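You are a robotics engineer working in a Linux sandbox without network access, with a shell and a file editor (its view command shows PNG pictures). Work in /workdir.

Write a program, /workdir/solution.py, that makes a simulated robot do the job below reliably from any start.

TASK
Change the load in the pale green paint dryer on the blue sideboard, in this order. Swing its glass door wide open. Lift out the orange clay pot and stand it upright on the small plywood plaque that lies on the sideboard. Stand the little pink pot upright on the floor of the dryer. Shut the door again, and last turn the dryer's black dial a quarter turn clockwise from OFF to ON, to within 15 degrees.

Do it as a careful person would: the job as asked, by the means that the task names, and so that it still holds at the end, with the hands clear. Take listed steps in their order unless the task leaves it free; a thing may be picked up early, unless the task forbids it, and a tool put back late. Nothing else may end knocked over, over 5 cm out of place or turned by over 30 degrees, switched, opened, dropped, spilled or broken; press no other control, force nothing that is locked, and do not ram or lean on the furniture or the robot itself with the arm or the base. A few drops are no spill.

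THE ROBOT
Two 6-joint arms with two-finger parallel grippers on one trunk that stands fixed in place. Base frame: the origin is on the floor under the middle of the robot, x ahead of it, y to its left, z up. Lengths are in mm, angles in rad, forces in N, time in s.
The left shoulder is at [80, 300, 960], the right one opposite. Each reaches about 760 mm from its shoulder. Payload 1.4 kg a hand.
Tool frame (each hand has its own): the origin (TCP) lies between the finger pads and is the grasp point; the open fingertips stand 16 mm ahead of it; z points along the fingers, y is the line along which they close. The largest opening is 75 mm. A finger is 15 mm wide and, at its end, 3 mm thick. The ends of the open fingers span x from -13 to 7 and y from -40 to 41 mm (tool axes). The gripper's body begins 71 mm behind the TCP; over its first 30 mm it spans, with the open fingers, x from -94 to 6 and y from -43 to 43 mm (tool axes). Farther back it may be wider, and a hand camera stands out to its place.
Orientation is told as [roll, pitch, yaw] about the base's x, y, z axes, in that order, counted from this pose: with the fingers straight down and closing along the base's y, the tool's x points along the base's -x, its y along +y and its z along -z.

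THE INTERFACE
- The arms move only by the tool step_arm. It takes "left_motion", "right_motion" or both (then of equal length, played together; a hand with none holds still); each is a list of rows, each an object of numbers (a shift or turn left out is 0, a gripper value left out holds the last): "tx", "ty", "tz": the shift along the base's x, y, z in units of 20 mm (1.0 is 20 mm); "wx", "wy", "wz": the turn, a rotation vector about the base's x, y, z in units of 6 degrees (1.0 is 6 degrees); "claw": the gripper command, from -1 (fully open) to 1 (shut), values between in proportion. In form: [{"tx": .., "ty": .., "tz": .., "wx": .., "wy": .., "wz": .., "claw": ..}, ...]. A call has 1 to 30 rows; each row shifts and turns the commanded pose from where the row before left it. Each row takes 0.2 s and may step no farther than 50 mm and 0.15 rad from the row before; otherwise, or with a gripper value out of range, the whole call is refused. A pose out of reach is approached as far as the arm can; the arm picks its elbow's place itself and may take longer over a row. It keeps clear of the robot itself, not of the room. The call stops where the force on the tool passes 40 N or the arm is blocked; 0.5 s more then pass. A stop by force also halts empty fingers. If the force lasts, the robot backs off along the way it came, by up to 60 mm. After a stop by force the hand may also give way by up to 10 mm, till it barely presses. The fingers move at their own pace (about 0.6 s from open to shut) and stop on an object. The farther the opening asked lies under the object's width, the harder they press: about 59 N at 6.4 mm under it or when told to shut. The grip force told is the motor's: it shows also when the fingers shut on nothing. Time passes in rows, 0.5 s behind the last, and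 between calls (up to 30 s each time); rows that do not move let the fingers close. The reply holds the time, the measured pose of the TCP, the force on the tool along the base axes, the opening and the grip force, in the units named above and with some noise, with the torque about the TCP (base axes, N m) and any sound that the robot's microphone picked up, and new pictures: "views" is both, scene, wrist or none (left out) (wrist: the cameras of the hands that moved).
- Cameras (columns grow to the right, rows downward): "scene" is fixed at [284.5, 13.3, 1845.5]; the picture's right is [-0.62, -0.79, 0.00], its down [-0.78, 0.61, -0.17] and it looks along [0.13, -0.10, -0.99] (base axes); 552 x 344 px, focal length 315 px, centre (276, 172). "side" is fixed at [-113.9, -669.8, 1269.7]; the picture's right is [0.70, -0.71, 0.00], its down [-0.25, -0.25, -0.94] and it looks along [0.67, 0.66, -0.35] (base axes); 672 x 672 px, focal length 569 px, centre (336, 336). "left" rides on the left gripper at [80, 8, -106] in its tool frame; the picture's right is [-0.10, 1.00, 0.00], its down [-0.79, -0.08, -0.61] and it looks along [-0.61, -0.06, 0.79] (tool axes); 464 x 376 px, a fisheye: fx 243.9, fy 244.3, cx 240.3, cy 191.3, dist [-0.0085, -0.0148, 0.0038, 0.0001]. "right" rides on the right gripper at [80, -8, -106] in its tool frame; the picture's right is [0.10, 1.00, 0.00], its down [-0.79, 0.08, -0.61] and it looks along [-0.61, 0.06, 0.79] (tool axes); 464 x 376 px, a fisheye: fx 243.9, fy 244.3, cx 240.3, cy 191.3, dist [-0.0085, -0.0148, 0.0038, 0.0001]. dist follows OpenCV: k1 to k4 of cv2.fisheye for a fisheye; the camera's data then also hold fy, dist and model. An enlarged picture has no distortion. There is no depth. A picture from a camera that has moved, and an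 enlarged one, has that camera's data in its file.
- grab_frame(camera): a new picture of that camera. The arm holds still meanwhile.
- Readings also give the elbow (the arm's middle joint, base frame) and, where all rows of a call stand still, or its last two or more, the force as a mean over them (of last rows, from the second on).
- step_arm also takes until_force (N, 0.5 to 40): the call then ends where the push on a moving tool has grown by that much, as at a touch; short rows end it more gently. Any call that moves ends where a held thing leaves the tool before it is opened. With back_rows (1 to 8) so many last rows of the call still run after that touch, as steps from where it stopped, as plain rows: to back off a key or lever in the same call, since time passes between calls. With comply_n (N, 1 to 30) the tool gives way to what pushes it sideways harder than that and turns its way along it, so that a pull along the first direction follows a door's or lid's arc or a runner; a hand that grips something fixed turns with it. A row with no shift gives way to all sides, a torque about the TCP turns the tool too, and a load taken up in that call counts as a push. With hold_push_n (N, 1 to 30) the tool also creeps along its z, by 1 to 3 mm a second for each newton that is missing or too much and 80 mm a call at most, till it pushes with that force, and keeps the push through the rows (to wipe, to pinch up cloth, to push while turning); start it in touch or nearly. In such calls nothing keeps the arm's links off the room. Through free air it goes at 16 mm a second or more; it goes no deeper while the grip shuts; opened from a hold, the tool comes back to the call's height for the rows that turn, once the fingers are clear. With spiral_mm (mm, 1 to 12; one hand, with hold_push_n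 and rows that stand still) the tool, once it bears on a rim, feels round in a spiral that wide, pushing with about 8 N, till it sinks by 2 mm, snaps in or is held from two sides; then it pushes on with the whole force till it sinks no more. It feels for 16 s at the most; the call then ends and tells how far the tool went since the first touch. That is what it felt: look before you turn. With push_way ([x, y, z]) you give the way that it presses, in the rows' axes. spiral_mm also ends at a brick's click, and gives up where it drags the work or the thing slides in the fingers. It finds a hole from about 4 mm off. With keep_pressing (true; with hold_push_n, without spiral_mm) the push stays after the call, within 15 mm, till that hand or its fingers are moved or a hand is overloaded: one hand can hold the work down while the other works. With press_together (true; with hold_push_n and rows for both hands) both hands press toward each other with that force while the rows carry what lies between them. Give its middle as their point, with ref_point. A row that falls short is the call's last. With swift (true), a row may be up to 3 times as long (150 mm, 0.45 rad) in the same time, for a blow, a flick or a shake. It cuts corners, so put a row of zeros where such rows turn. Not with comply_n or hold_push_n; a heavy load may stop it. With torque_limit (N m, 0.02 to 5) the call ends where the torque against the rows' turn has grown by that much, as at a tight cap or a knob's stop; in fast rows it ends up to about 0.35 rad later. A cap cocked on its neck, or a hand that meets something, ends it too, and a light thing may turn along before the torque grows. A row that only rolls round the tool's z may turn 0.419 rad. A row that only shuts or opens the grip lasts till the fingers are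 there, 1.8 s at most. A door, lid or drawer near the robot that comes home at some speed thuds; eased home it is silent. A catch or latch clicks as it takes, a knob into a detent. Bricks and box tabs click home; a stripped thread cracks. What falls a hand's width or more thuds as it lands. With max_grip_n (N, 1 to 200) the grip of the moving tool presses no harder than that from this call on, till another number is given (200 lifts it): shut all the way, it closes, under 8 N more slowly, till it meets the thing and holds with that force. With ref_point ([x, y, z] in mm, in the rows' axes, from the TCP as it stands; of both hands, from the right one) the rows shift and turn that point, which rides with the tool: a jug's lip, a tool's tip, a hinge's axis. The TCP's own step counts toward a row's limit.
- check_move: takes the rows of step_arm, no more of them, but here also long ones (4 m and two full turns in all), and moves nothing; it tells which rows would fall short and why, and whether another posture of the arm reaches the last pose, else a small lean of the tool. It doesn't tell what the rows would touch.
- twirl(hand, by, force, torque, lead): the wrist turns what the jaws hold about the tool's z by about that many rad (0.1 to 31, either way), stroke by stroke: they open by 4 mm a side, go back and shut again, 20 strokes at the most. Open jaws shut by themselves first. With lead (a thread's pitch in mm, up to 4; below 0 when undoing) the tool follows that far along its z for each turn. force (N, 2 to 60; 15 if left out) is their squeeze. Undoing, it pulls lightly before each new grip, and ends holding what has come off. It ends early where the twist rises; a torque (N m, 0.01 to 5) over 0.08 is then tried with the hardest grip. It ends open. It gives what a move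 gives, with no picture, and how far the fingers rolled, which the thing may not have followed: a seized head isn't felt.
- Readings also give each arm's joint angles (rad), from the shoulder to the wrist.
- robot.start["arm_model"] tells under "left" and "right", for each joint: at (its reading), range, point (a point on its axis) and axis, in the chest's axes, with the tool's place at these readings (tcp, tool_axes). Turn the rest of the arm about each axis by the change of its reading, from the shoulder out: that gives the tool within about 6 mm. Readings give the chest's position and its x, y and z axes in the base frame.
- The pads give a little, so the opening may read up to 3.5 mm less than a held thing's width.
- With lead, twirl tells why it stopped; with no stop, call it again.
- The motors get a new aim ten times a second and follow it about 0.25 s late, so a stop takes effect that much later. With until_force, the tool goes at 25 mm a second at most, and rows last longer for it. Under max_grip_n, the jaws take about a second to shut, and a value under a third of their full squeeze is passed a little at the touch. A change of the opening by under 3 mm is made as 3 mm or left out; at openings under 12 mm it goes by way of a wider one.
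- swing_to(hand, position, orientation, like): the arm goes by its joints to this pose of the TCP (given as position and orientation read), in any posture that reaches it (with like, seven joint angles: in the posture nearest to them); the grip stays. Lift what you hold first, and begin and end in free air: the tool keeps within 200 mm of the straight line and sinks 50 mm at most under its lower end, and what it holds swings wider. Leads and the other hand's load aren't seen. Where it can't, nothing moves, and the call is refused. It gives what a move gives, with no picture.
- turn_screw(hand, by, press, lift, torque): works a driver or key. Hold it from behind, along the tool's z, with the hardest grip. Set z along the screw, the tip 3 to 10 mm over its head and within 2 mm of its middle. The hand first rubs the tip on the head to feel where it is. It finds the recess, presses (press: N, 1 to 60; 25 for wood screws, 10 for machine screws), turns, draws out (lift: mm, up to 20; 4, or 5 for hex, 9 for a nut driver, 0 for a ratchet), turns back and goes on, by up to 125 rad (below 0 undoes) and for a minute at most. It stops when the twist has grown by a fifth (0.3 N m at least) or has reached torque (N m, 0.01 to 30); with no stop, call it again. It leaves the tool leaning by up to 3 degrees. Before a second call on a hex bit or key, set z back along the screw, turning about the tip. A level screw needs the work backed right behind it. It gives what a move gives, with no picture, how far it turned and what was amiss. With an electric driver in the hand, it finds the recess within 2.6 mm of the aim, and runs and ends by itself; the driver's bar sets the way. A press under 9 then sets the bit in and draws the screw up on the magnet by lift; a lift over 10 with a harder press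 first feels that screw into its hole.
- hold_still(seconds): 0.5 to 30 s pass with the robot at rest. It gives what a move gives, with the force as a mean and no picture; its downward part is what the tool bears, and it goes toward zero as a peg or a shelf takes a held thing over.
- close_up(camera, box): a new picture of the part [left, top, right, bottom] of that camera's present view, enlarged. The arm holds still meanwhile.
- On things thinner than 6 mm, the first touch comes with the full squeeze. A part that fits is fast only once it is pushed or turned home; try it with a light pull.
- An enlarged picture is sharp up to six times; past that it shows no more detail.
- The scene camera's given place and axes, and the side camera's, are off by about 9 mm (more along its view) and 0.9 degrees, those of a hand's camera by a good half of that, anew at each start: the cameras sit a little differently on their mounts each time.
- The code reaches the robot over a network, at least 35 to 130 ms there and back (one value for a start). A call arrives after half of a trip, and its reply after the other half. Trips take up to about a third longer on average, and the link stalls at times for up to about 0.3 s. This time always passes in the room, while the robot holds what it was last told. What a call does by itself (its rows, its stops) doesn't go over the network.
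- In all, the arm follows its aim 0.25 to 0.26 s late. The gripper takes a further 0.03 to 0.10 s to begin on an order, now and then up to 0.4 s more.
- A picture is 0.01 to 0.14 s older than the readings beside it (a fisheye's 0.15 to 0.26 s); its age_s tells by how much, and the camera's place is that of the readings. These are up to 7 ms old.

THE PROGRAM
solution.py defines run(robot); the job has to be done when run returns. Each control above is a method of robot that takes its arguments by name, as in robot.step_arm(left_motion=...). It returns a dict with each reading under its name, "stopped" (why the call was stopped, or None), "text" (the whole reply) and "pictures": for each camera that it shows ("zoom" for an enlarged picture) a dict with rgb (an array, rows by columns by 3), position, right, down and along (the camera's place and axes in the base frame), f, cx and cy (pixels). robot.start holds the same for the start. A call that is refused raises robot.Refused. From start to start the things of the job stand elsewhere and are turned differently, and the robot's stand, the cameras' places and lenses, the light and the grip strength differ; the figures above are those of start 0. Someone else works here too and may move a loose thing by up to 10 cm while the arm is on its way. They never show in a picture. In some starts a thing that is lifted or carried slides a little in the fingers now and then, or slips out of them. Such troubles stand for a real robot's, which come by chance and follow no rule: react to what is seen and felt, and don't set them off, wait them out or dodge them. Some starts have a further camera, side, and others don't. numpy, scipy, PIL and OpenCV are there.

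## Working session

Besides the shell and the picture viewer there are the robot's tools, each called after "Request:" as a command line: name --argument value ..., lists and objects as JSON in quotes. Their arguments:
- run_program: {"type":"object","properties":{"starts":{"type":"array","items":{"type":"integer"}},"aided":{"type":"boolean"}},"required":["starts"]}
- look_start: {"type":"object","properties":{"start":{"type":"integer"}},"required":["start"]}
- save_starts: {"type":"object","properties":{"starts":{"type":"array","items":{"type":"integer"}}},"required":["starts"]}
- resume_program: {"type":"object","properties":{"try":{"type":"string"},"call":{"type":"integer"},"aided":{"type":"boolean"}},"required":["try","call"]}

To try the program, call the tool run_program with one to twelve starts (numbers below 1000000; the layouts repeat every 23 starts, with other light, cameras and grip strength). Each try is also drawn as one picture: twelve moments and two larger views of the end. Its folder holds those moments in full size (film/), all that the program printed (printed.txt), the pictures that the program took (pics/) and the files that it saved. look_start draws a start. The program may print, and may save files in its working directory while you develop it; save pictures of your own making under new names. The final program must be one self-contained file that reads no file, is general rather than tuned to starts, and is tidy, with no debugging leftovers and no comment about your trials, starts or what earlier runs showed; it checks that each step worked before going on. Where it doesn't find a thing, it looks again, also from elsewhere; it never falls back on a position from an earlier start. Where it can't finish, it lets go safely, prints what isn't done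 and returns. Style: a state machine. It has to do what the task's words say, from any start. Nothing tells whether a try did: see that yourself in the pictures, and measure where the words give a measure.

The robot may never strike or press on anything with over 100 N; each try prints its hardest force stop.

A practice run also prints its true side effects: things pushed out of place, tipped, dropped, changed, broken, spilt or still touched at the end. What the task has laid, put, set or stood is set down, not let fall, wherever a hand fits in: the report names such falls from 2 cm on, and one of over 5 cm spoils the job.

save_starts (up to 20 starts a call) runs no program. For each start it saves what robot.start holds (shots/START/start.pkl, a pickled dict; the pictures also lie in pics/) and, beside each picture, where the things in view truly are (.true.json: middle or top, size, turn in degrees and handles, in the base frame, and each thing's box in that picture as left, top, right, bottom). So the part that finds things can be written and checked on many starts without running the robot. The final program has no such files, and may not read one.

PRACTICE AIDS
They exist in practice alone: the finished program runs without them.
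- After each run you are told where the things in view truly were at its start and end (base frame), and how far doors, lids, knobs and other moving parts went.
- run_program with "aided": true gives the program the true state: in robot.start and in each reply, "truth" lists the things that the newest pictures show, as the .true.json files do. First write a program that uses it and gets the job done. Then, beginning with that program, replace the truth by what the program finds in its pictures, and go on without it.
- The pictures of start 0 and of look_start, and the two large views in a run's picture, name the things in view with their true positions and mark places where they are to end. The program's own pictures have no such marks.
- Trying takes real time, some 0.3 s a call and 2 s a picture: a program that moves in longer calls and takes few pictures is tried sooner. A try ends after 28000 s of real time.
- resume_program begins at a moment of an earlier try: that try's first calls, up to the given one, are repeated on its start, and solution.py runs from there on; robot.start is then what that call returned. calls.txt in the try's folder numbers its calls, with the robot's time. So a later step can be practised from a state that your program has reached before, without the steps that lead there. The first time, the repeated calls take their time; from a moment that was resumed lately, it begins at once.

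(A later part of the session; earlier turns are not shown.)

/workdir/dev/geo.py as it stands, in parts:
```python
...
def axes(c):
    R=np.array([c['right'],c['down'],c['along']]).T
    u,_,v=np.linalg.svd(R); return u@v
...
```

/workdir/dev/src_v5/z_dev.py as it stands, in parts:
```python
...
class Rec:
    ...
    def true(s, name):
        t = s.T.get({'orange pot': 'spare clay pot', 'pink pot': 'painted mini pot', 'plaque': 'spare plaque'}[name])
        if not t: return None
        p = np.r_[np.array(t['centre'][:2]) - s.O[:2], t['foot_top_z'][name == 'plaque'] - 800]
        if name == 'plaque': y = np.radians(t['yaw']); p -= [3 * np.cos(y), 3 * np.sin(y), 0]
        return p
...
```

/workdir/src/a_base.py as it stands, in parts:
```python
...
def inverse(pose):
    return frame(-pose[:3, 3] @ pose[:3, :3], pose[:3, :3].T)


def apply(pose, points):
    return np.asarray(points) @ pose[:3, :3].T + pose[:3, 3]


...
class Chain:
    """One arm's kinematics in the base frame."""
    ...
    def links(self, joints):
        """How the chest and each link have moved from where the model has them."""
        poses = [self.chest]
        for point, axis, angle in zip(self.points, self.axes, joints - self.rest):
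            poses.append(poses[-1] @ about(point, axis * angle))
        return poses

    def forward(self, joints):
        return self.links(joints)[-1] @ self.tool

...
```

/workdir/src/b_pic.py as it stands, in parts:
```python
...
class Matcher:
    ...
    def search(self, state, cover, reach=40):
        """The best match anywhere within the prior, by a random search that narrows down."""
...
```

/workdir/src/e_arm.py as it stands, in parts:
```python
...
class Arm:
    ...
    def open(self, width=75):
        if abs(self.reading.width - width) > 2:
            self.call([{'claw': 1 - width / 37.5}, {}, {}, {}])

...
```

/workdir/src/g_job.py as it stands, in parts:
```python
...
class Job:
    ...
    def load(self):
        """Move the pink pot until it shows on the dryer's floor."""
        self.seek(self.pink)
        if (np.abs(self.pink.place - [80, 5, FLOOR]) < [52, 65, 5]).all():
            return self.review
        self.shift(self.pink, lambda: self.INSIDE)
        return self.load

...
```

```bash
cd /workdir; cat src/b_pic.py; cat dev/lib.py
```

```text
# ---------------------------------------------------------------- pictures

class Picture:
    """A hand camera's fisheye picture, with the arm's readings beside it."""

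    def __init__(self, reply, side):
        shot = reply['pictures'][side]
        self.side, self.reading = side, Reading(reply, side)
        self.rgb = shot['rgb'].astype(np.float32)
        self.focal, self.centre = np.array([shot['f'], shot['fy']]), np.array([shot['cx'], shot['cy']])
        self.lens = np.r_[np.array(shot['dist'])[::-1], 1]
        camera = frame(shot['position'], square([shot['right'], shot['down'], shot['along']]))
        self.mount = inverse(self.reading.pose) @ camera
        hsv = cv2.cvtColor(cv2.GaussianBlur(self.rgb, (0, 0), .8) / 255, cv2.COLOR_RGB2HSV)
        self.hue, self.saturation, self.value = hsv.transpose(2, 0, 1)
        rows, columns = np.indices(self.hue.shape) + .5
        self.free, self.telling = np.zeros(self.hue.shape, np.uint8), True
        self.free[3:-3, 3:-3] = 1
        self.free[np.hypot(columns - self.centre[0], rows - self.centre[1]) > 238] = 0

    def project(self, points):
        """The pixels of points in the camera's frame."""
        radius = np.hypot(points[..., 0], points[..., 1]) + 1e-9
        angle = np.minimum(np.arctan2(radius, points[..., 2]), 1.6)
        scale = angle * np.polyval(self.lens, angle ** 2) / radius
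        return self.centre + self.focal * points[..., :2] * scale[..., None]

    def rays(self, pixels):
        """The directions of pixels in the camera's frame."""
        flat = (pixels - self.centre) / self.focal
        angle = radius = np.linalg.norm(flat, axis=-1, keepdims=True) + 1e-9
        for _ in range(6):
            angle = radius / np.polyval(self.lens, angle ** 2)
        return np.concatenate([np.sin(angle) * flat / radius, np.cos(angle)], -1)

    def hide(self, points, margin):
        """Take a small convex body out of what the picture shows; its points are in the camera's frame."""
        mask = np.zeros_like(self.free)
        cv2.fillConvexPoly(mask, cv2.convexHull(self.project(points).astype(np.int32)), 1)
        self.free[cv2.dilate(mask, np.ones((2 * margin + 1,) * 2, np.uint8)) > 0] = 0

    def without(self, bodies, view, margin):
        """A copy of the picture in which some bodies are hidden."""
        picture = copy.copy(self)
        picture.free = self.free.copy()
        for points in (apply(view, body) for body in bodies):
            if points[:, 2].min() > 0:
                picture.hide(points, margin)
        return picture

    def hide_gripper(self, mount):
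        finger = np.array([[7, 0, 15], [7, 3, 15], [-6, 0, 16], [-42, 0, -20],
                           [-96, 0, -54], [8, 0, -58], [8, 26, -56], [8, 32, -66]])
        for sign in (-1, 1):
            self.hide(apply(inverse(mount), (finger + Y * self.reading.width / 2) * [1, sign, 1]), 4)
        for left in range(-48, 48, 16):
            self.hide(apply(inverse(mount), [[10, y, z] for y in (left, left + 16) for z in (-57, -130)]), 4)

    def tinted(self, hue, spread, palest, deepest):
        """The mask of the pixels of a colour."""
        near = np.abs((self.hue - hue + 180) % 360 - 180) < spread
        return near & (self.saturation > palest) & (self.saturation < deepest) & (self.value > .08)

    def beside(self, tint):
        """A copy of the picture in which edges count only next to a colour."""
        picture = copy.copy(self)
        picture.telling = ndimage.binary_dilation(self.tinted(*tint), iterations=2)
        return picture

    def likened(self, pixels, tint, colour):
        """A grey copy that is bright where a colour is strong and near to a shade of these tinted pixels."""
        weights = sample(self.tinted(*tint) * np.float32(self.free), pixels[None])[0] + 1e-3
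        shade = weights @ sample(self.rgb, pixels[None])[0] + 1
        unlike = np.linalg.norm(np.cross(self.rgb, shade / np.linalg.norm(shade)), axis=2)
        picture = copy.copy(self)
        picture.rgb = np.float32(.6 * self.rgb @ colour - unlike)[..., None].repeat(3, 2)
        return picture

    def greenish(self):
        """The mask of the pixels that are greener than the room, whatever the light's colour."""
        smooth = cv2.GaussianBlur(self.rgb, (0, 0), 1.5)
        green = smooth @ GREEN / (smooth @ BRIGHT + 20)
        return (green > np.median(green[self.free > 0]) + .07) & (smooth[..., 0] < 235) & (self.free > 0)

    def fingertips(self):
        """Where the fingertips are in the tool's frame, and where they show against a brighter ground."""
        tips = np.array([[7, sign * (self.reading.width / 2 + 1.6), 13] for sign in (-1, 1)])
        pixels = []
        for guess in self.project(apply(inverse(self.mount), tips)):
            left, top = (guess - [28, 24]).astype(int)
            patch = self.rgb[top:top + 56, left:left + 56].mean(2)
            grey = cv2.resize(patch, None, fx=4, fy=4, interpolation=cv2.INTER_CUBIC)
            dark, bright = np.percentile(grey[-40:], 5), np.median(grey[:120])
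            labels = ndimage.label(grey < (dark + bright) / 2)[0]
            rows, columns = np.nonzero(labels == np.bincount(labels[-1], minlength=2)[1:].argmax() + 1)
            if bright < 1.5 * dark or not len(rows) or rows.min() == 0 or np.ptp(columns[rows < rows.min() + 24]) > 40:
                return None
            pixels.append([left + (columns[rows < rows.min() + 6].mean() + .5) / 4, top + rows.min() / 4])
        return tips, np.array(pixels)


def blobs(mask, least):
    """The pixels of each patch in a mask that has at least so many, the largest first."""
    labels, count = ndimage.label(mask)
    sizes = np.bincount(labels.ravel())[1:]
    return [np.argwhere(labels == k + 1)[:, ::-1] + .5 for k in np.argsort(-sizes) if sizes[k] >= least]


def sample(image, pixels):
    """An image at a two-dimensional array of pixels."""
    places = (pixels - .5).astype(np.float32)
    return cv2.remap(image, places[..., 0], places[..., 1], cv2.INTER_LINEAR, borderMode=cv2.BORDER_REPLICATE)


# ---------------------------------------------------------------- fitting edges

def edge(start, end, inward, colour, spacing=7):
    """Samples along an edge, a row each: place, tangent, the way to its more coloured side, that colour."""
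    start, end = np.asarray(start, float), np.asarray(end, float)
    length = np.linalg.norm(end - start)
    count = max(1, int(length / spacing))
    places = start + np.outer((np.arange(count) + 1) / (count + 1), end - start)
    return np.hstack([places, np.tile(np.r_[(end - start) / length, inward, colour], (count, 1))])


Fit = namedtuple('Fit', 'state cover seen found pixels')


class Matcher:
    """Fits the edges of rigid parts to a picture.

    poses(state) gives each part's pose in the camera's frame, edges(state) each part's visible samples.
    A shaded thing's colour begins inset pixels inside its true outline.
    """

    def __init__(self, picture, poses, edges, steps, inset=0):
        self.picture, self.poses, self.edges, self.steps, self.inset = picture, poses, edges, steps, inset

    def linearise(self, state):
        """The samples' pixels, normals and colours, and how the state moves them along their normals."""
        parts = self.edges(state)

        def pixels(x, columns=None):
            return self.picture.project(np.vstack([apply(pose, part[:, :3] + (part[:, columns] if columns else 0))
                                                   for pose, part in zip(self.poses(x), parts)]))
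        places = pixels(state)
        tangents = pixels(state, slice(3, 6)) - places
        normals = tangents[:, ::-1] * [-1, 1] / (np.linalg.norm(tangents, axis=1)[:, None] + 1e-9)
        normals *= np.sign(((pixels(state, slice(6, 9)) - places) * normals).sum(1))[:, None]
        jacobian = np.einsum('nik,ni->nk', slopes(pixels, state, self.steps), normals)
        return places + self.inset * normals, normals, np.vstack(parts)[:, 9:], jacobian

    def contrast(self, places, normals, colours, reach):
        """How steeply each sample's colour rises along its normal, at every half pixel within reach."""
        lines = places[:, None] + np.arange(-reach - 1, reach + 1.1, .5)[:, None] * normals[:, None]
        profile = np.einsum('nkc,nc->nk', sample(self.picture.rgb, lines), colours)
        return (profile[:, 4:] - profile[:, :-4]) / 2 * sample(self.picture.free & self.picture.telling, lines[:, 2:-2])

    def search(self, state, cover, reach=40):
        """The best match anywhere within the prior, by a random search that narrows down."""
        places, normals, colours, jacobian = self.linearise(state)
        rise = self.contrast(places, normals, colours, reach)
        peaks = np.tanh(rise / 6) * (rise > 1.5) * (rise == ndimage.maximum_filter1d(rise, 7))
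        root = np.linalg.cholesky(cover)
        visible = peaks.any(1)
        if visible.sum() < 6:
            return state
        peaks = peaks[visible]
        shifts, sizes, ways = np.linalg.svd(jacobian[visible] @ root, full_matrices=False)
        count = max(1, (sizes > .2 * np.sqrt(len(peaks))).sum())
        shifts, sizes, ways = shifts[:, :count], sizes[:count], ways[:count]
        random = np.random.default_rng(0)
        tries = random.normal(size=(4000, count)) * 1.3
        for blur in (4, 3, 2.2, 1.6, 1.2, .9):
            field = ndimage.grey_dilation(peaks, structure=-.5 * (np.arange(-12, 13)[None] / (2 * blur)) ** 2).clip(0)
            index = np.rint(2 * (tries * sizes @ shifts.T + reach)).astype(int).clip(0, 4 * reach)
            score = field[np.arange(len(field)), index].sum(1) - .8 * (tries ** 2).sum(1)
            best = tries[np.argsort(-score)[:40]]
            spread = np.minimum(.7, .45 * blur * np.sqrt(len(peaks)) / sizes)
            tries = np.repeat(best, 40, 0) + random.normal(size=(1600, count)) * spread * random.random((1600, 1))
        return state + root @ ways.T @ best[0]

    def fit(self, prior, cover, noise):
        """Search, then refine by robust least squares on the nearest edges."""
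        state, weight = self.search(prior, cover), np.linalg.inv(cover)
        for reach in (5, 4, 3, 2, 2):
            places, normals, colours, jacobian = self.linearise(state)
            rise = self.contrast(places, normals, colours, reach)
            offsets = np.arange(-reach, reach + .1, .5)
            tops = (rise[:, 1:-1] >= rise[:, :-2]) & (rise[:, 1:-1] > rise[:, 2:]) & (rise[:, 1:-1] > 2)
            index = (tops * np.sqrt(rise[:, 1:-1].clip(0)) * np.exp(-(offsets[1:-1] / reach) ** 2)).argmax(1) + 1
            before, top, after = (rise[np.arange(len(rise)), index + k] for k in (-1, 0, 1))
            error = offsets[index] + .25 * (before - after) / np.minimum(before - 2 * top + after, -1e-6)
            seen = sample(self.picture.free, places[:, None])[:, 0] > 0
            usable = tops.any(1) & seen
            step = np.zeros(len(state))
            for scale in (2, 1.4, 1, 1, 1):
                trust = usable / (1 + ((error - jacobian @ step) / (scale * reach / 2.5)) ** 2) ** 2 / noise ** 2
                information = weight + jacobian.T * trust @ jacobian
                step = np.linalg.solve(information, jacobian.T @ (trust * error) + weight @ (prior - state))
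            state = state + step
        return Fit(state, np.linalg.inv(information), seen, usable & (np.abs(error - jacobian @ step) < 1.2), places)


import glob,pickle,sys,time,json
src=''.join(open(f).read() for f in sorted(glob.glob('/workdir/src/[a-y]_*.py')))
if open('/workdir/dev/_all.py').read()!=src: open('/workdir/dev/_all.py','w').write(src)
from _all import *
from mont import mont
np.set_printoptions(precision=1,suppress=True,linewidth=190)
def draw(pic,fits=None,s=1.5,text=''):
    im=pic.rgb[...,::-1].copy(); im[pic.free==0]=im[pic.free==0]*.7+[60,20,20]
    im=cv2.resize(im.clip(0,255).astype(np.uint8),None,fx=s,fy=s,interpolation=cv2.INTER_CUBIC)
    for f in fits or [pic.fit]:
        for u,v,i in zip(f.pixels,f.seen,f.found):
            if v: cv2.circle(im,tuple(((u*s-.5)*16).astype(int)),16,(0,255,0) if i else (0,0,255),-1,cv2.LINE_AA,4)
    im=im[::-1,::-1].copy(); cv2.putText(im,text,(3,14),0,.5,(0,255,255),1); return im
```

```bash
cd /workdir; grep -n -m40 "^\[\(6[0-9]\|5[6-9]\) " runs/014_start7/notes.txt | cut -c1-220; grep -il "left the" runs/*/notes.txt; python3 - <<'E'
import glob,json,collections
seen=collections.defaultdict(list)
import pickle
for d in sorted(glob.glob('/workdir/shots/*'),key=lambda s:int(s.split('/')[-1]) if s.split('/')[-1].isdigit() else -1)[:23]:
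    T={}
    for f in glob.glob(d+'/pics/*.true.json'):
        j=json.load(open(f)); j=j if isinstance(j,list) else j.get('things',j)
        for t in j: T[t['name']]=t
    if 'dryer dial' not in T: print(d,'no dial'); continue
    O=[T['dryer dial']['pivot'][0],T['dryer dial']['pivot'][1]+130]
    out=[]
    for n,t in T.items():
        c=t.get('centre')
        if not c or 'size' not in t or 'dryer' in n or 'sideboard' in n: continue
        z=t.get('foot_top_z')
        if z and z[1]>800 and c[0]-O[0]<260 and c[1]-O[1]>-800 and c[1]-O[1]<400: out.append(f"{n}({c[0]-O[0]:.0f},{c[1]-O[1]:.0f}) s{[int(v) for v in t['size']]} y{t.get('yaw',0):.0f}")
    print(d.split('/')[-1],[round(v) for v in O],'; '.join(o for o in out if 'spare clay' not in o))
E
```

```text
56:[56 125s] look right 198 230 [-145.9 -386.1   92.6] w 74.9 F [-0.2 -0.3  2.3] door 104.9 104.3
57:[56 125s]    sight orange pot [ -68.6 -393.1    5.8] true [ -69. -394.    6.] err [ 0.4  0.9 -0.2]
58:[57 127s]       miss [-4.5 -1.3 -2.3]
59:[58 128s]       miss [-1.   0.9 -1.8]
60:[59 129s] look right 144 155 [-112.1 -387.5   49.2] w 74.9 F [ 4.1  0.2 -1.3] door 104.9 104.3
61:[59 129s]    sight orange pot [ -68.7 -393.1    6.4] true [ -69. -394.    6.] err [0.3 0.9 0.4]
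62:[60 131s]       miss [-0.6 -0.7 -2.2]
63:[61 132s]       miss [-0.5  0.1 -1.2]
64:[62 135s] close 63.4
65:[63 136s]       miss [ 1.9 -0.3  3.9]
66:[64 137s]       miss [1.6 0.9 1.5]
67:[65 138s] look right 80 92 [ -69.7 -394.8   40.6] w 63.4 F [ 2.5  0.4 -2.7] door 104.9 104.3
68:[65 138s]    held [24.8  0.3 17.2] at [ -71.2 -394.4   10.5] lean [-1.4  0.2] true [ -71. -395.    9.] 1
69:[65 138s]    sight pink pot [ -67.7 -279.8    0. ] true [ -68. -280.    0.] err [0.3 0.2 0. ]
70:[66 142s]       miss [1.9 2.4 4.3]
71:[67 143s] MOVED pink pot [ -68. -280.    0.] [ -54. -222.    0.] hand [ -78.3 -258.4   79.2]
72:[67 143s] look right 158 218 [ -78.3 -258.4   79.2] w 63.4 F [-4.4 -1.7  0.4] door 104.9 104.3
73:[67 143s] SLID orange pot [0. 0. 0. 0. 0. 0.] err [-2.1  3.5 33.2]
74:[67 143s]    held [24.8  0.3 17.2] at [ -81.1 -258.5   49.2] lean [0.9 0.2] true [ -79. -262.   16.] 4
75:[67 143s]    sight pink pot [ -54.5 -220.3   -0.7] true [ -54. -222.    0.] err [-0.5  1.7 -0.7]
76:[68 148s]       miss [-10.3  -0.4 -19.4]
77:[69 149s] MOVED pink pot [ -54. -222.    0.] [ -30. -177.    0.] hand [ -64.3 -115.7   61.8]
78:[69 149s] look right 131 158 [ -64.3 -115.7   61.8] w 63.4 F [-3.5 -2.4  2.5] door 104.8 104.3
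79:[69 149s] SLID orange pot [0. 0. 0. 0. 0. 0.] err [-1.7  2.5 33.7]
80:[69 149s]    held [24.8  0.3 17.2] at [ -64.7 -115.5   31.7] lean [-3.7 -1.1] true [ -63. -118.   -2.] 5
81:[69 149s]    sight pink pot [ -29.4 -175.7   -1.2] true [ -30. -177.    0.] err [ 0.6  1.3 -1.2]
runs/020_start2/notes.txt
runs/023_start46/notes.txt
0 [640, 0] spare plaque(-56,-412) s[92, 60, 6] y-54; painted mini pot(-32,-244) s[47, 47, 40] y17
1 [590, 100] spare plaque(-41,-464) s[92, 60, 6] y60; painted mini pot(-7,-275) s[47, 47, 40] y-158
2 [640, 100] spare plaque(-48,-502) s[92, 60, 6] y117; painted mini pot(75,-242) s[47, 47, 40] y-127; UV resin lamp(120,-430) s[180, 150, 100] y-90; kitchen scale(30,-720) s[170, 220, 18] y-90
3 [640, 0] spare plaque(-56,-489) s[92, 60, 6] y13; painted mini pot(-12,-282) s[47, 47, 40] y143
4 [640, 0] spare plaque(-23,-436) s[92, 60, 6] y60; painted mini pot(-23,-229) s[47, 47, 40] y70
5 [640, 50] spare plaque(-32,-379) s[92, 60, 6] y101; painted mini pot(91,-231) s[47, 47, 40] y-154
6 [640, 50] spare plaque(-23,-431) s[92, 60, 6] y-38; painted mini pot(35,-248) s[47, 47, 40] y9
7 [640, 50] spare plaque(-66,-390) s[92, 60, 6] y102; painted mini pot(-68,-280) s[47, 47, 40] y29
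8 [640, 50] spare plaque(-67,-490) s[92, 60, 6] y9; painted mini pot(37,-245) s[47, 47, 40] y173
9 [590, 100] spare plaque(-64,-457) s[92, 60, 6] y-160; painted mini pot(-67,-261) s[47, 47, 40] y79
10 [640, 50] spare plaque(-36,-373) s[92, 60, 6] y76; painted mini pot(-67,-279) s[47, 47, 40] y-92
11 [590, 100] spare plaque(-63,-333) s[92, 60, 6] y-165; painted mini pot(25,-217) s[47, 47, 40] y-87
12 [590, 50] spare plaque(-28,-425) s[92, 60, 6] y-23; painted mini pot(-64,-198) s[47, 47, 40] y-34
13 [640, 50] spare plaque(-44,-524) s[92, 60, 6] y-34; painted mini pot(-7,-243) s[47, 47, 40] y-122
14 [640, 50] spare plaque(-63,-450) s[92, 60, 6] y-117; painted mini pot(-67,-339) s[47, 47, 40] y103
15 [590, 100] spare plaque(-33,-349) s[92, 60, 6] y13; painted mini pot(-78,-210) s[47, 47, 40] y34; UV resin lamp(120,-430) s[180, 150, 100] y-90; kitchen scale(30,-720) s[170, 220, 18] y-90
16 [640, 50] spare plaque(-38,-462) s[92, 60, 6] y-19; painted mini pot(-57,-167) s[47, 47, 40] y-103
17 [640, 0] spare plaque(-42,-441) s[92, 60, 6] y41; painted mini pot(-14,-272) s[47, 47, 40] y17
18 [640, 50] spare plaque(-39,-376) s[92, 60, 6] y167; painted mini pot(-6,-281) s[47, 47, 40] y123
19 [640, 0] spare plaque(-77,-497) s[92, 60, 6] y-96; painted mini pot(16,-275) s[47, 47, 40] y-153
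20 [640, 100] spare plaque(-54,-294) s[92, 60, 6] y101; painted mini pot(-72,-130) s[47, 47, 40] y-12
21 [640, 50] spare plaque(-35,-502) s[92, 60, 6] y-39; painted mini pot(-78,-168) s[47, 47, 40] y-20
22 [640, 0] spare plaque(-61,-425) s[92, 60, 6] y43; painted mini pot(44,-268) s[47, 47, 40] y77
```

```bash
cd /workdir; grep -n -i -B8 -A14 "left the" runs/023_start46/notes.txt | cut -c1-200; cat runs/023_start46/printed.txt; echo ------; grep -n -i -B5 -A6 "left the" runs/020_start2/notes.txt | cut -c1-200; sed -n 1,245p src/c_site.py
```

```text
52-[48 112s] look right 88 114 [ -56.8 -411.1   47.9] w 63.7 F [-4.9  0.6  1. ] door 103.5 103.3
53-[48 112s]    held [27.   1.2  9.2] at [ -61.5 -408.8   19.8] lean [ 2.3 -0.8] true [ -59. -410.   18.] 2
54-[48 112s]    sight pink pot [ -30.2 -243.3    0.3] true [ -32. -244.    0.] err [1.8 0.7 0.3]
55-[48 112s]    sight plaque [ -57.7 -411.3    6.8] true [ -57.8 -409.6    6. ] err [ 0.1 -1.7  0.8]
56-[48 112s] let_go [ -61.5 -408.8   19.8] [-4.9  0.6  1. ]
57-[49 114s]       miss [-0.6  1.3 -1.6]
58-[52 120s] look right 158 171 [-128.9 -396.6   96.8] w 74.6 F [ 3.  -0.2 -1.7] door 103.5 103.3
59-[52 120s]    sight orange pot None true [ -59. -411.    6.] err None
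60:[52 120s] TROUBLE the orange pot does not stand where it left the hand
61-[52 120s] == recover
62-[52 120s] == unload
63-[54 123s] look right 178 213 [-154.4 -392.   129.1] w 74.6 F [-3.2  1.2 -0.1] door 103.5 103.3
64-[54 123s]    sight orange pot [ -61.3 -410.9    5.8] true [ -59. -411.    6.] err [-2.3  0.1 -0.2]
65-[54 123s] == load
66-[54 123s] take right pink pot [ -30.2 -243.3    0.3] 165/y6/p30/h24/r0/a4/s0
67-[57 133s] look right 243 297 [-105.  -250.3   80.5] w 62.8 F [0.4 0.4 1.8] door 103.6 103.3
68-[57 133s]    sight pink pot [ -31.2 -243.5   -0. ] true [ -32. -244.    0.] err [ 0.8  0.5 -0. ]
69-[58 135s]       miss [-4.3 -1.3 -4.2]
70-[59 136s]       miss [-2.  -0.3 -2.8]
71-[60 137s] look right 206 253 [ -74.  -247.1   39. ] w 62.8 F [ 2.5  0.8 -3.5] door 103.6 103.3
72-[60 137s]    sight pink pot [ -30.2 -243.4    0.4] true [ -32. -244.    0.] err [1.8 0.6 0.4]
73-[61 139s]       miss [-1.5 -0.4 -2.1]
74-[62 140s]       miss [-1.5 -0.4 -1.8]
[26 62s] take right orange pot [52.5 -0.4 18.7] 374/y0/p27/h28/r0/a4/s0
Trouble: the orange pot does not stand where it left the hand
[54 123s] take right pink pot [ -30.2 -243.3    0.3] 165/y6/p30/h24/r0/a4/s0
The job is done.
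calls 111 time 256.6
------
47-[51 113s]       miss [-1.   1.5 -1.8]
48-[52 116s] close 59.2
49-[56 127s] MOVED orange pot [112.  57.  20.] [43. 13. -5.] hand [-116.7  -51.3   83. ]
50-[56 127s] look left 199 282 [-116.7  -51.3   83. ] w 75.1 F [ 0.8 -0.7 -2.5] door 105.2 104.5
51-[56 127s]    sight orange pot None true [43. 13. -5.] err None
52:[56 127s] TROUBLE the orange pot does not stand where it left the hand
53-[56 127s] == recover
54-[56 127s] == unload
55-[58 130s] look left 213 258 [-120.9   11.   109.5] w 75.1 F [ 3.9 -1.5 -2.4] door 105.2 104.5
56-[58 130s]    sight orange pot None true [43. 13. -5.] err None
57-[60 134s] look left 306 389 [-207.7   34.2  269.4] w 75.1 F [-2.   1.9 -3.5] door 105.1 104.5
58-[60 134s]    sight orange pot None true [43. 13. -5.] err None
# ---------------------------------------------------------------- the dryer and the sideboard

def swung(angle):
    """The door's pose when it is open by so many degrees."""
    return about(HINGE, -Z * np.radians(angle))


def outline(box, eye, colour, rounding):
    """The samples of the silhouette of a box with rounded edges."""
    edges = []
    for along in range(3):
        i, j = (along + 1) % 3, (along + 2) % 3
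        for a, b in np.ndindex(2, 2):
            inward, start, span = np.zeros(3), box[0].copy(), np.eye(3)[along] * np.ptp(box[:, along])
            inward[[i, j]] = 1 - 2 * a, 1 - 2 * b
            start[[i, j]] = box[a, i], box[b, j]
            faces = (eye - start) * inward < 0
            if faces[i] != faces[j]:
                across = np.cross(span, eye - start)
                start += rounding * (inward - across * np.sign(across @ inward) / np.linalg.norm(across))
                edges.append(edge(start, start + span, inward, colour))
    return np.vstack(edges)


def rectangle(box, x, colours, inward):
    """The samples of a box's right, left, lower and upper edge in a plane across x."""
    (_, right, low), (_, left, high) = box
    ends = [((right, low), (right, high), Y), ((left, low), (left, high), -Y),
            ((right, low), (left, low), Z), ((right, high), (left, high), -Z)]
    return [edge([x, *start], [x, *end], inward * way, colour) for (start, end, way), colour in zip(ends, colours)]


def body_edges(eye, shut):
    """The samples of the dryer's outline, display, cavity and dial that an eye can see."""
    box = outline(BODY, eye, GREEN, ROUNDING)
    edges = rectangle(DISPLAY, 0, [GREEN, GREEN, BRIGHT, BRIGHT], -1)
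    if shut:
        edges.append(box[(box[:, 0] > 5) | (box[:, 2] > DOOR[1, 2] + 5) | (box[:, 1] < DOOR[0, 1] - 5)])
    else:
        back = np.vstack(rectangle(CAVITY, CAVITY[1, 0], [GREEN + .4 * BRIGHT] * 4, -1))
        mouth = eye + (back[:, :3] - eye) * eye[0] / (eye[0] - CAVITY[1, 0])
        through = ((mouth > CAVITY[0] + 2) & (mouth < CAVITY[1] - 2))[:, 1:].all(1)
        edges += [box, back[through], *rectangle(CAVITY, 0, [BRIGHT] * 4, -1)[::3]]
    for angle in np.arange(0, 2 * np.pi, np.pi / 8):
        out = np.array([0, np.cos(angle), np.sin(angle)])
        place = DIAL + DIAL_RADIUS * out
        if (eye - place) @ out > 0 and out[2] > -.3:
            edges.append(np.r_[place, np.cross(X, out), out, BRIGHT])
    return np.vstack(edges)


def door_edges(eye, shut):
    """The samples of the door's frame and of its handle, for an eye in the door's frame."""
    near, far = DOOR[:, 0] if eye[0] < DOOR[0, 0] else DOOR[::-1, 0]
    colours = [CREAM if shut else UNTINTED] * 4
    edges = []
    for front, back in zip(rectangle(PANE, near, colours, -1), rectangle(PANE, far, colours, -1)):
        edges.append(front if (front[0, :3] - eye) @ front[0, 6:9] < 0 else back)
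    if shut:
        edges += [front for front in rectangle(DOOR, near, colours, 1) if (front[0, :3] - eye) @ front[0, 6:9] < 0]
    frame_edges = np.vstack(edges)
    edges = [frame_edges[~behind(eye, frame_edges[:, :3], HANDLE)]]
    if eye[0] < DOOR[0, 0]:
        middle, radius = BAR.mean(0) * [1, 1, 0], np.ptp(BAR[:, 0]) / 2
        out = np.cross(Z, eye - middle) / np.linalg.norm((eye - middle)[:2])
        edges += [edge(*(middle + way * radius + np.outer(BAR[:, 2], Z)), way, BRIGHT, 5) for way in (out, -out)]
    return np.vstack(edges)


class Belief:
    """A Kalman filter over the site's place, the sideboard's edges, the door's angle and the arms' errors."""
    SITE, FRONT, BACK, END, SKEW, ANGLE = slice(0, 4), 4, 5, 6, 7, 8
    OFFSETS = {'left': slice(9, 15), 'right': slice(21, 27)}
    MOUNT = {'left': slice(15, 21), 'right': slice(27, 33)}

    def __init__(self, start):
        self.chains = {side: Chain(start, side) for side in self.OFFSETS}
        self.joints = {side: Reading(start, side).joints for side in self.OFFSETS}
        arm = [.035] * 6 + [3, 3, 7] + [.009] * 3
        spread = np.array([300, 300, 200, .2, 40, 80, 80, .004, .3] + arm + arm)
        self.state, self.cover = np.zeros(len(spread)), np.diag(spread ** 2)
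        self.state[[self.FRONT, self.BACK, self.END]] = -100, 350, 200
        self.steps = np.array([.1, .1, .1, 1e-4, .1, .1, .1, 1e-4, .02] + 2 * ([1e-4] * 6 + [.1] * 3 + [1e-4] * 3))

    def site(self, state=None):
        """The site frame's pose in the base frame."""
        x = (self.state if state is None else state)[self.SITE]
        return frame(x[:3], turn(Z * x[3]))

    def sideboard(self, state=None):
        """The frame, within the site frame, along whose axes the sideboard's edges run."""
        return frame(axes=turn(Z * (self.state if state is None else state)[self.SKEW]))

    def tool(self, side, reading, state=None):
        """The tool's true pose in the site frame."""
        state, chain = self.state if state is None else state, self.chains[side]
        error = chain.forward(reading.joints + state[self.OFFSETS[side]]) @ inverse(chain.forward(reading.joints))
        return inverse(self.site(state)) @ error @ reading.pose

    def mount(self, picture, state=None):
        """A camera's true pose in its tool's frame."""
        error = (self.state if state is None else state)[self.MOUNT[picture.side]]
        return picture.mount @ frame(error[:3], turn(error[3:]))

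    def camera(self, picture, state=None):
        """A camera's true pose in the site frame."""
        return self.tool(picture.side, picture.reading, state) @ self.mount(picture, state)

    def update(self, miss, noise, start=None):
        """Take in a measurement, given as what a state misses it by; tells the largest miss that is left."""
        state = self.state if start is None else start
        for _ in range(4):
            jacobian = slopes(miss, state, self.steps)
            scatter = jacobian @ self.cover @ jacobian.T + noise ** 2 * np.eye(len(jacobian))
            gain = self.cover @ jacobian.T @ np.linalg.inv(scatter)
            state = self.state - gain @ (miss(state) + jacobian @ (self.state - state))
        if np.abs(miss(state)).max() > 4 * noise:
            return False
        self.state, self.cover = state, self.cover - gain @ jacobian @ self.cover
        return True

    def loosen(self, index, spread):
        self.cover[index, index] += np.diag(np.square(spread)) if np.ndim(spread) else spread ** 2

    def allow_slide(self, distance):
        """Allow for the dryer's having slid on the sideboard by about so many mm."""
        for forward, backward, scale in ((0, [self.FRONT, self.BACK], 1), (1, self.END, 1), (3, self.SKEW, .004)):
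            way = np.zeros(len(self.state))
            way[forward], way[backward] = 1, -1
            self.cover += np.outer(way, way) * (distance * scale) ** 2

    def calibrate(self, picture):
        """Find how the camera sits on its hand from where it sees the fingertips."""
        found = picture.fingertips()
        return found is not None and self.update(
            lambda x: (picture.project(apply(inverse(self.mount(picture, x)), found[0])) - found[1]).ravel(), .4)

    def spot(self, picture):
        """Find the dryer roughly, by the extent of the largest green patch."""
        picture.hide_gripper(self.mount(picture))
        patches = blobs(ndimage.binary_dilation(ndimage.binary_opening(picture.greenish()), iterations=6), 2500)
        if not patches:
            return False
        ways = np.array([[np.cos(a), np.sin(a)] for a in np.arange(0, 2 * np.pi, np.pi / 4)])
        extent = (patches[0] @ ways.T).max(0) - [6, 4] * 4
        corners = np.array([[BODY[i, 0], BODY[j, 1], BODY[k, 2]] for i, j, k in np.ndindex(2, 2, 2)])
        distance = picture.focal[1] * np.ptp(BODY[:, 2]) / (extent[2] + extent[6]) + BODY[1, 0] / 2
        start = self.state.copy()
        middle = distance * picture.rays(patches[0].mean(0))
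        start[:3] = apply(picture.reading.pose @ picture.mount, middle) - BODY.mean(0)
        if not self.state[:3].any():
            self.state = start

        def miss(state):
            return (picture.project(apply(inverse(self.camera(picture, state)), corners)) @ ways.T).max(0) - extent
        return self.update(miss, 6, start)

    def parts(self, state):
        """The poses of the dryer, its door and the sideboard's front, back and left edge."""
        shifts = X * state[self.FRONT], X * state[self.BACK], Y * state[self.END]
        return [np.eye(4), swung(state[self.ANGLE]), *(self.sideboard(state) @ frame(shift) for shift in shifts)]

    def visible(self, eye, state, sideboard):
        """Each part's samples that an eye can see."""
        front, back, end, angle = state[[self.FRONT, self.BACK, self.END, self.ANGLE]]
        poses = self.parts(state)
        to_door = inverse(poses[1])
        parts = [body_edges(eye, angle < 25), door_edges(apply(to_door, eye), angle < 25),
                 np.vstack([edge([0, end, z], [0, -700, z], Z, BRIGHT, 15) for z in (0, -SLAB)]),
                 edge([0, end, 0], [0, -700, 0], -X, BLUE, 15), edge([front, 0, 0], [back, 0, 0], -Y, BLUE, 15)]
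        for k in (0, 2, 3, 4):
            points = apply(poses[k], parts[k][:, :3])
            hidden = np.any([behind(apply(to_door, eye), apply(to_door, points), box)
                             for box in (HANDLE, DOOR + [[-2], [2]])], 0)
            if k:
                hidden |= behind(eye, points, BODY + [[-10], [10]]) | (not sideboard)
            parts[k] = parts[k][~hidden]
        return parts

    def observe(self, picture, bodies=(), sideboard=True, least=30):
        """Correct the filter by the edges in a picture; tells how many samples matched, or 0 if too few did."""
        side = picture.side
        travel = np.abs(picture.reading.joints - self.joints[side])
        self.joints[side] = picture.reading.joints
        self.loosen(self.OFFSETS[side], np.full(6, .002 + .008 * min(1, travel.max())))
        self.loosen(self.ANGLE, .3 * (self.door > 5))
        self.allow_slide(.4)
        picture.hide_gripper(self.mount(picture))
        picture = picture.without(bodies, inverse(self.camera(picture)), 5)

        def poses(state):
            view = inverse(self.camera(picture, state))
            return [view @ pose for pose in self.parts(state)]

        def edges(state):
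            return self.visible(self.camera(picture, state)[:3, 3], state, sideboard)
        fit = Matcher(picture, poses, edges, self.steps).fit(self.state, self.cover, 1.5)
        if fit.found.sum() < max(least, .55 * fit.seen.sum()):
            return 0
        self.state, self.cover = fit.state, (fit.cover + fit.cover.T) / 2
        return fit.found.sum()

    def acquire(self, picture):
        """Find the dryer in a hand's first picture; tells whether that worked."""
        before = self.state, self.cover.copy()
        first = not self.state[:3].any()
        if self.spot(picture) and (not first or self.observe(picture, sideboard=False)) and self.observe(picture):
            return True
        self.state, self.cover = before
        return False

    def rediscover(self, picture, angles, bodies=()):
        """Find a dryer that has slid, with its door near one of the angles; tells whether that worked."""
        trials = []
        for angle, slide in product(angles, (6, 18)):
            trial = copy.deepcopy(self)
            trial.expect_door(angle, 3)
            trial.allow_slide(slide)
            trials.append((trial.observe(picture, bodies, least=80), trial))
        matches, best = max(trials, key=lambda trial: trial[0])
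        if matches:
            self.state, self.cover, self.joints = best.state, best.cover, best.joints
        return matches > 0

    @property
    def door(self):
        return self.state[self.ANGLE]

    def expect_door(self, angle, spread):
        """Forget the door's angle but for a rough guess."""
        self.state[self.ANGLE] = angle
        self.cover[self.ANGLE] = self.cover[:, self.ANGLE] = 0
        self.loosen(self.ANGLE, spread)

    def dial(self, picture):
        """How many degrees clockwise the dial's white mark stands from OFF, or None."""
        angles = np.arange(-60, 151)
        ways = np.c_[np.zeros(len(angles)), -np.sin(np.radians(angles)), np.cos(np.radians(angles))]
        points = DIAL + X * KNOB[0, 0] + ways[:, None] * np.arange(8, 13.1, .5)[:, None]
        pixels = picture.project(apply(inverse(self.camera(picture)), points))
        shine = ndimage.gaussian_filter1d(sample(picture.rgb.mean(2), pixels).mean(1), 3)
        mark = shine[30:-30] / (np.maximum(shine[:-60], shine[60:]) + 3)
        return angles[30 + mark.argmax()] if mark.max() > 1.4 else None
```

```bash
cd /workdir; cat dev/t33.py; cat dev/mont.py; python3 - <<'E'
import glob,re
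n=0;same=0
for f in sorted(glob.glob('/workdir/runs/02[2-5]*/notes.txt')):
    prev=None;run=0
    for l in open(f):
        if '] take ' in l: prev=None
        m=re.search(r'held (\[.*?\])',l)
        if m and '   held' in l:
            n+=1
            if m.group(1)==prev: same+=1; run+=1; print(f.split('/')[-2],run,l.strip()[:130])
            else: run=0
            prev=m.group(1)
print(n,same)
E
```

```text
from data import *
D=pickle.load(open('inhand.pkl','rb')); mode=sys.argv[1]; rng=np.random.default_rng(0); rows=[]; ims=[]
for a in D:
    p=pic(a); pot=clay_pot() if a['name']=='orange pot' else pink_pot()
    P=a['tool']@a['held']; good=inverse(a['tool'])@upright(a['true'],heading(P))
    w=rng.uniform(0,7); s=rng.uniform(6,18) if mode=='slid' else rng.uniform(0,2)
    prior=shifted(good,s*np.array([np.cos(w),0,np.sin(w)])) if mode!='log' else a['held']
    FITS.clear(); h=pot.in_hand(p,a['M'],prior)
    if h is not None:
        Q=a['tool']@h; e=np.r_[(apply(Q,Z*pot.height/2)-a['true'])[:2],Q[2,3]-a['true'][2]]
    else: e=np.full(3,np.nan)
    rows.append(np.r_[e,a['name']=='pink pot'])
    if h is None or np.abs(e).max()>5:
        f=FITS[-1]; ims.append(crop(p,[f],np.array([232,150]),f"{a['run'][:3]}_{a['run'][9:]} {a['k']} {e} t{a['tilt']} {f.found.sum()}/{f.seen.sum()}",1.4,150,125))
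R=np.array(rows)
for k in (0,1):
    E=R[R[:,3]==k,:3]; ok=~np.isnan(E[:,0]); m=np.abs(E[ok]).max(1)
    print(mode,['clay','pink'][k],len(E),'none',(~ok).sum(),'>4',(m>4).sum(),'>6',(m>6).sum(),'>10',(m>10).sum(),'mean',E[ok].mean(0),'std',E[ok].std(0))
if ims: mont(ims[::max(1,-(-len(ims)//24))],f'ih_{mode}.png',6)
import sys,cv2,numpy as np
def mont(files,out,cols=3,size=None,rot=False,label=True):
    ims=[cv2.imread(f) if isinstance(f,str) else f for f in files]
    if size: ims=[cv2.resize(i,None,fx=size/max(i.shape[:2]),fy=size/max(i.shape[:2]),interpolation=cv2.INTER_CUBIC if size>max(i.shape[:2]) else cv2.INTER_AREA) for i in ims]
    H=max(i.shape[0] for i in ims);W=max(i.shape[1] for i in ims)
    rows=(len(ims)+cols-1)//cols
    M=np.zeros((rows*H,cols*W,3),np.uint8)
    for k,i in enumerate(ims):
        i=i.copy()
        if rot: i=i[::-1,::-1].copy()
        if label and isinstance(files[k],str): cv2.putText(i,files[k].split('/')[-1][:-4],(3,12),0,0.4,(0,255,255),1)
        M[k//cols*H:k//cols*H+i.shape[0],k%cols*W:k%cols*W+i.shape[1]]=i
    cv2.imwrite(out,M)
if __name__=='__main__':
    mont(sys.argv[4:],sys.argv[1],int(sys.argv[2]),int(sys.argv[3]) or None)
022_start26 1 [43 104s]    held [23.9  1.  13.6] at [ -66.  -429.3   16.5] lean [ 0.8 -0.4] true [ -69. -429.   15.] 2
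022_start26 2 [45 106s]    held [23.9  1.  13.6] at [ -67.2 -430.3   36.9] lean [ 0.9 -0.4] true [ -70. -430.   35.] 2
022_start27 1 [44 102s]    held [20.   1.5 11.1] at [ -50.8 -382.4   12.7] lean [ 0.8 -0.1] true [ -50. -383.   11.] 2
022_start27 2 [46 104s]    held [20.   1.5 11.1] at [ -51.9 -383.1   32.6] lean [1. 0.] true [ -50. -384.   31.] 1
022_start27 3 [48 108s]    held [20.   1.5 11.1] at [ -26.3 -439.3   17.5] lean [-0.  0.] true [ -24. -440.   17.] 1
022_start29 1 [38 82s]    held [25.2 -1.5 26.2] at [-57.8 -17.4  10.9] lean [ 0.2 -0.2] true [-71. -10.  16.] 3
022_start32 1 [42 104s]    held [24.7  0.5  9.9] at [ -67.6 -394.7   18.3] lean [-0.2 -0.1] true [ -65. -397.   17.] 0
022_start34 1 [43 94s]    held [21.9 -1.3  9. ] at [ -65.1 -272.    39. ] lean [-0.6  0.5] true [ -62. -273.   37.] 2
022_start34 1 [75 152s]    held [23.8  0.1 13.1] at [ -62.6 -331.8   17.3] lean [-0.2  0.2] true [ -61. -331.   14.] 2
022_start35 1 [46 108s]    held [24.   0.3 11.4] at [ -30.6 -424.6   18.3] lean [-0.2  0.1] true [ -30. -425.   18.] 0
023_start38 1 [46 108s]    held [26.  -0.2  9.6] at [ -38.9 -350.9   18.5] lean [0.1 0.3] true [ -39. -350.   17.] 1
023_start40 1 [46 107s]    held [22.1  0.4 14.4] at [ -66.6 -387.8   27.2] lean [ 1.  -0.4] true [ -64. -391.   25.] 1
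023_start43 1 [46 99s]    held [25.6 -0.5 11.5] at [ -54.4 -294.4   18.6] lean [ 0.2 -0.2] true [ -55. -293.   18.] 0
023_start45 1 [49 111s]    held [20.   1.1 10.4] at [ -70.3 -373.8   34.2] lean [ 1.1 -0.2] true [ -70. -374.   32.] 2
023_start45 2 [51 115s]    held [20.   1.1 10.4] at [ -65.3 -426.1   18.1] lean [-0.  -0.1] true [ -65. -425.   17.] 1
359 15
```

```bash
cd /workdir; cp -r src dev/src_v6; cd dev; cat > t40.py <<'E'
from lib import *
log=pickle.load(open('../runs/025_start107/log.pkl','rb')); s=log[0][2]
for side in ('left','right'):
    c=Chain(s,side); print(side,np.round(c.range,2).tolist())
    np.set_printoptions(precision=2)
    for j in ([0,.3,1.3,.3,1.57,0],[0,.3,1.3,.3,1.57,.8],[0,.3,1.3,.3,2.2,0]):
        j=np.array(j); L=c.links(j); T=inverse(c.forward(j))
        print(j)
        for k in (3,4,5): print('  joint',k,apply(T@L[k],c.points[k]),(T@L[k])[:3,:3]@c.axes[k])
E
python t40.py; grep -n "close" ../runs/025_start107/notes.txt
```

```text
left [[-2.55, 2.99], [-1.51, 2.03], [0.56, 3.02], [-1.51, 1.51], [0.06, 3.08], [-2.03, 2.03]]
[0.   0.3  1.3  0.3  1.57 0.  ]
  joint 3 [ -43.94   -0.13 -240.33] [ 0.  1. -0.]
  joint 4 [ -83.46    0.01 -166.3 ] [-1.  0.  0.]
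  joint 5 [ -43.98   -0.04 -131.02] [-0. -0. -1.]
[0.   0.3  1.3  0.3  1.57 0.8 ]
  joint 3 [ -43.89   -0.07 -240.33] [-0.72  0.7  -0.  ]
  joint 4 [ -71.52  -28.33 -166.3 ] [-0.7  -0.72  0.  ]
  joint 5 [ -43.98   -0.04 -131.02] [-0. -0. -1.]
[0.  0.3 1.3 0.3 2.2 0. ]
  joint 3 [ -43.93   43.51 -226.19] [0.   0.81 0.59]
  joint 4 [ -83.46    0.01 -166.3 ] [-1.  0.  0.]
  joint 5 [ -43.98   -0.04 -131.02] [-0. -0. -1.]
right [[-2.55, 2.99], [-1.51, 2.03], [0.56, 3.02], [-1.51, 1.51], [0.06, 3.08], [-2.03, 2.03]]
[0.   0.3  1.3  0.3  1.57 0.  ]
  joint 3 [ -44.08    0.17 -240.28] [0. 1. 0.]
  joint 4 [ -83.5     0.04 -166.31] [ 1. -0.  0.]
  joint 5 [ -44.09    0.   -130.98] [-0. -0.  1.]
[0.   0.3  1.3  0.3  1.57 0.8 ]
  joint 3 [ -43.96    0.11 -240.28] [0.72 0.7  0.  ]
  joint 4 [ -71.52   28.3  -166.31] [ 0.7  -0.72  0.  ]
  joint 5 [ -44.09    0.   -130.98] [-0. -0.  1.]
[0.  0.3 1.3 0.3 2.2 0. ]
  joint 3 [ -44.08  -43.44 -226.16] [ 0.    0.81 -0.59]
  joint 4 [ -83.5     0.04 -166.31] [ 1. -0.  0.]
  joint 5 [ -44.09    0.   -130.98] [-0. -0.  1.]
10:[15 34s] close 9.8
23:[31 79s] close 63.8
73:[61 141s] close 44.4
104:[87 197s] close 9.8
115:[101 236s] close 9.6
```

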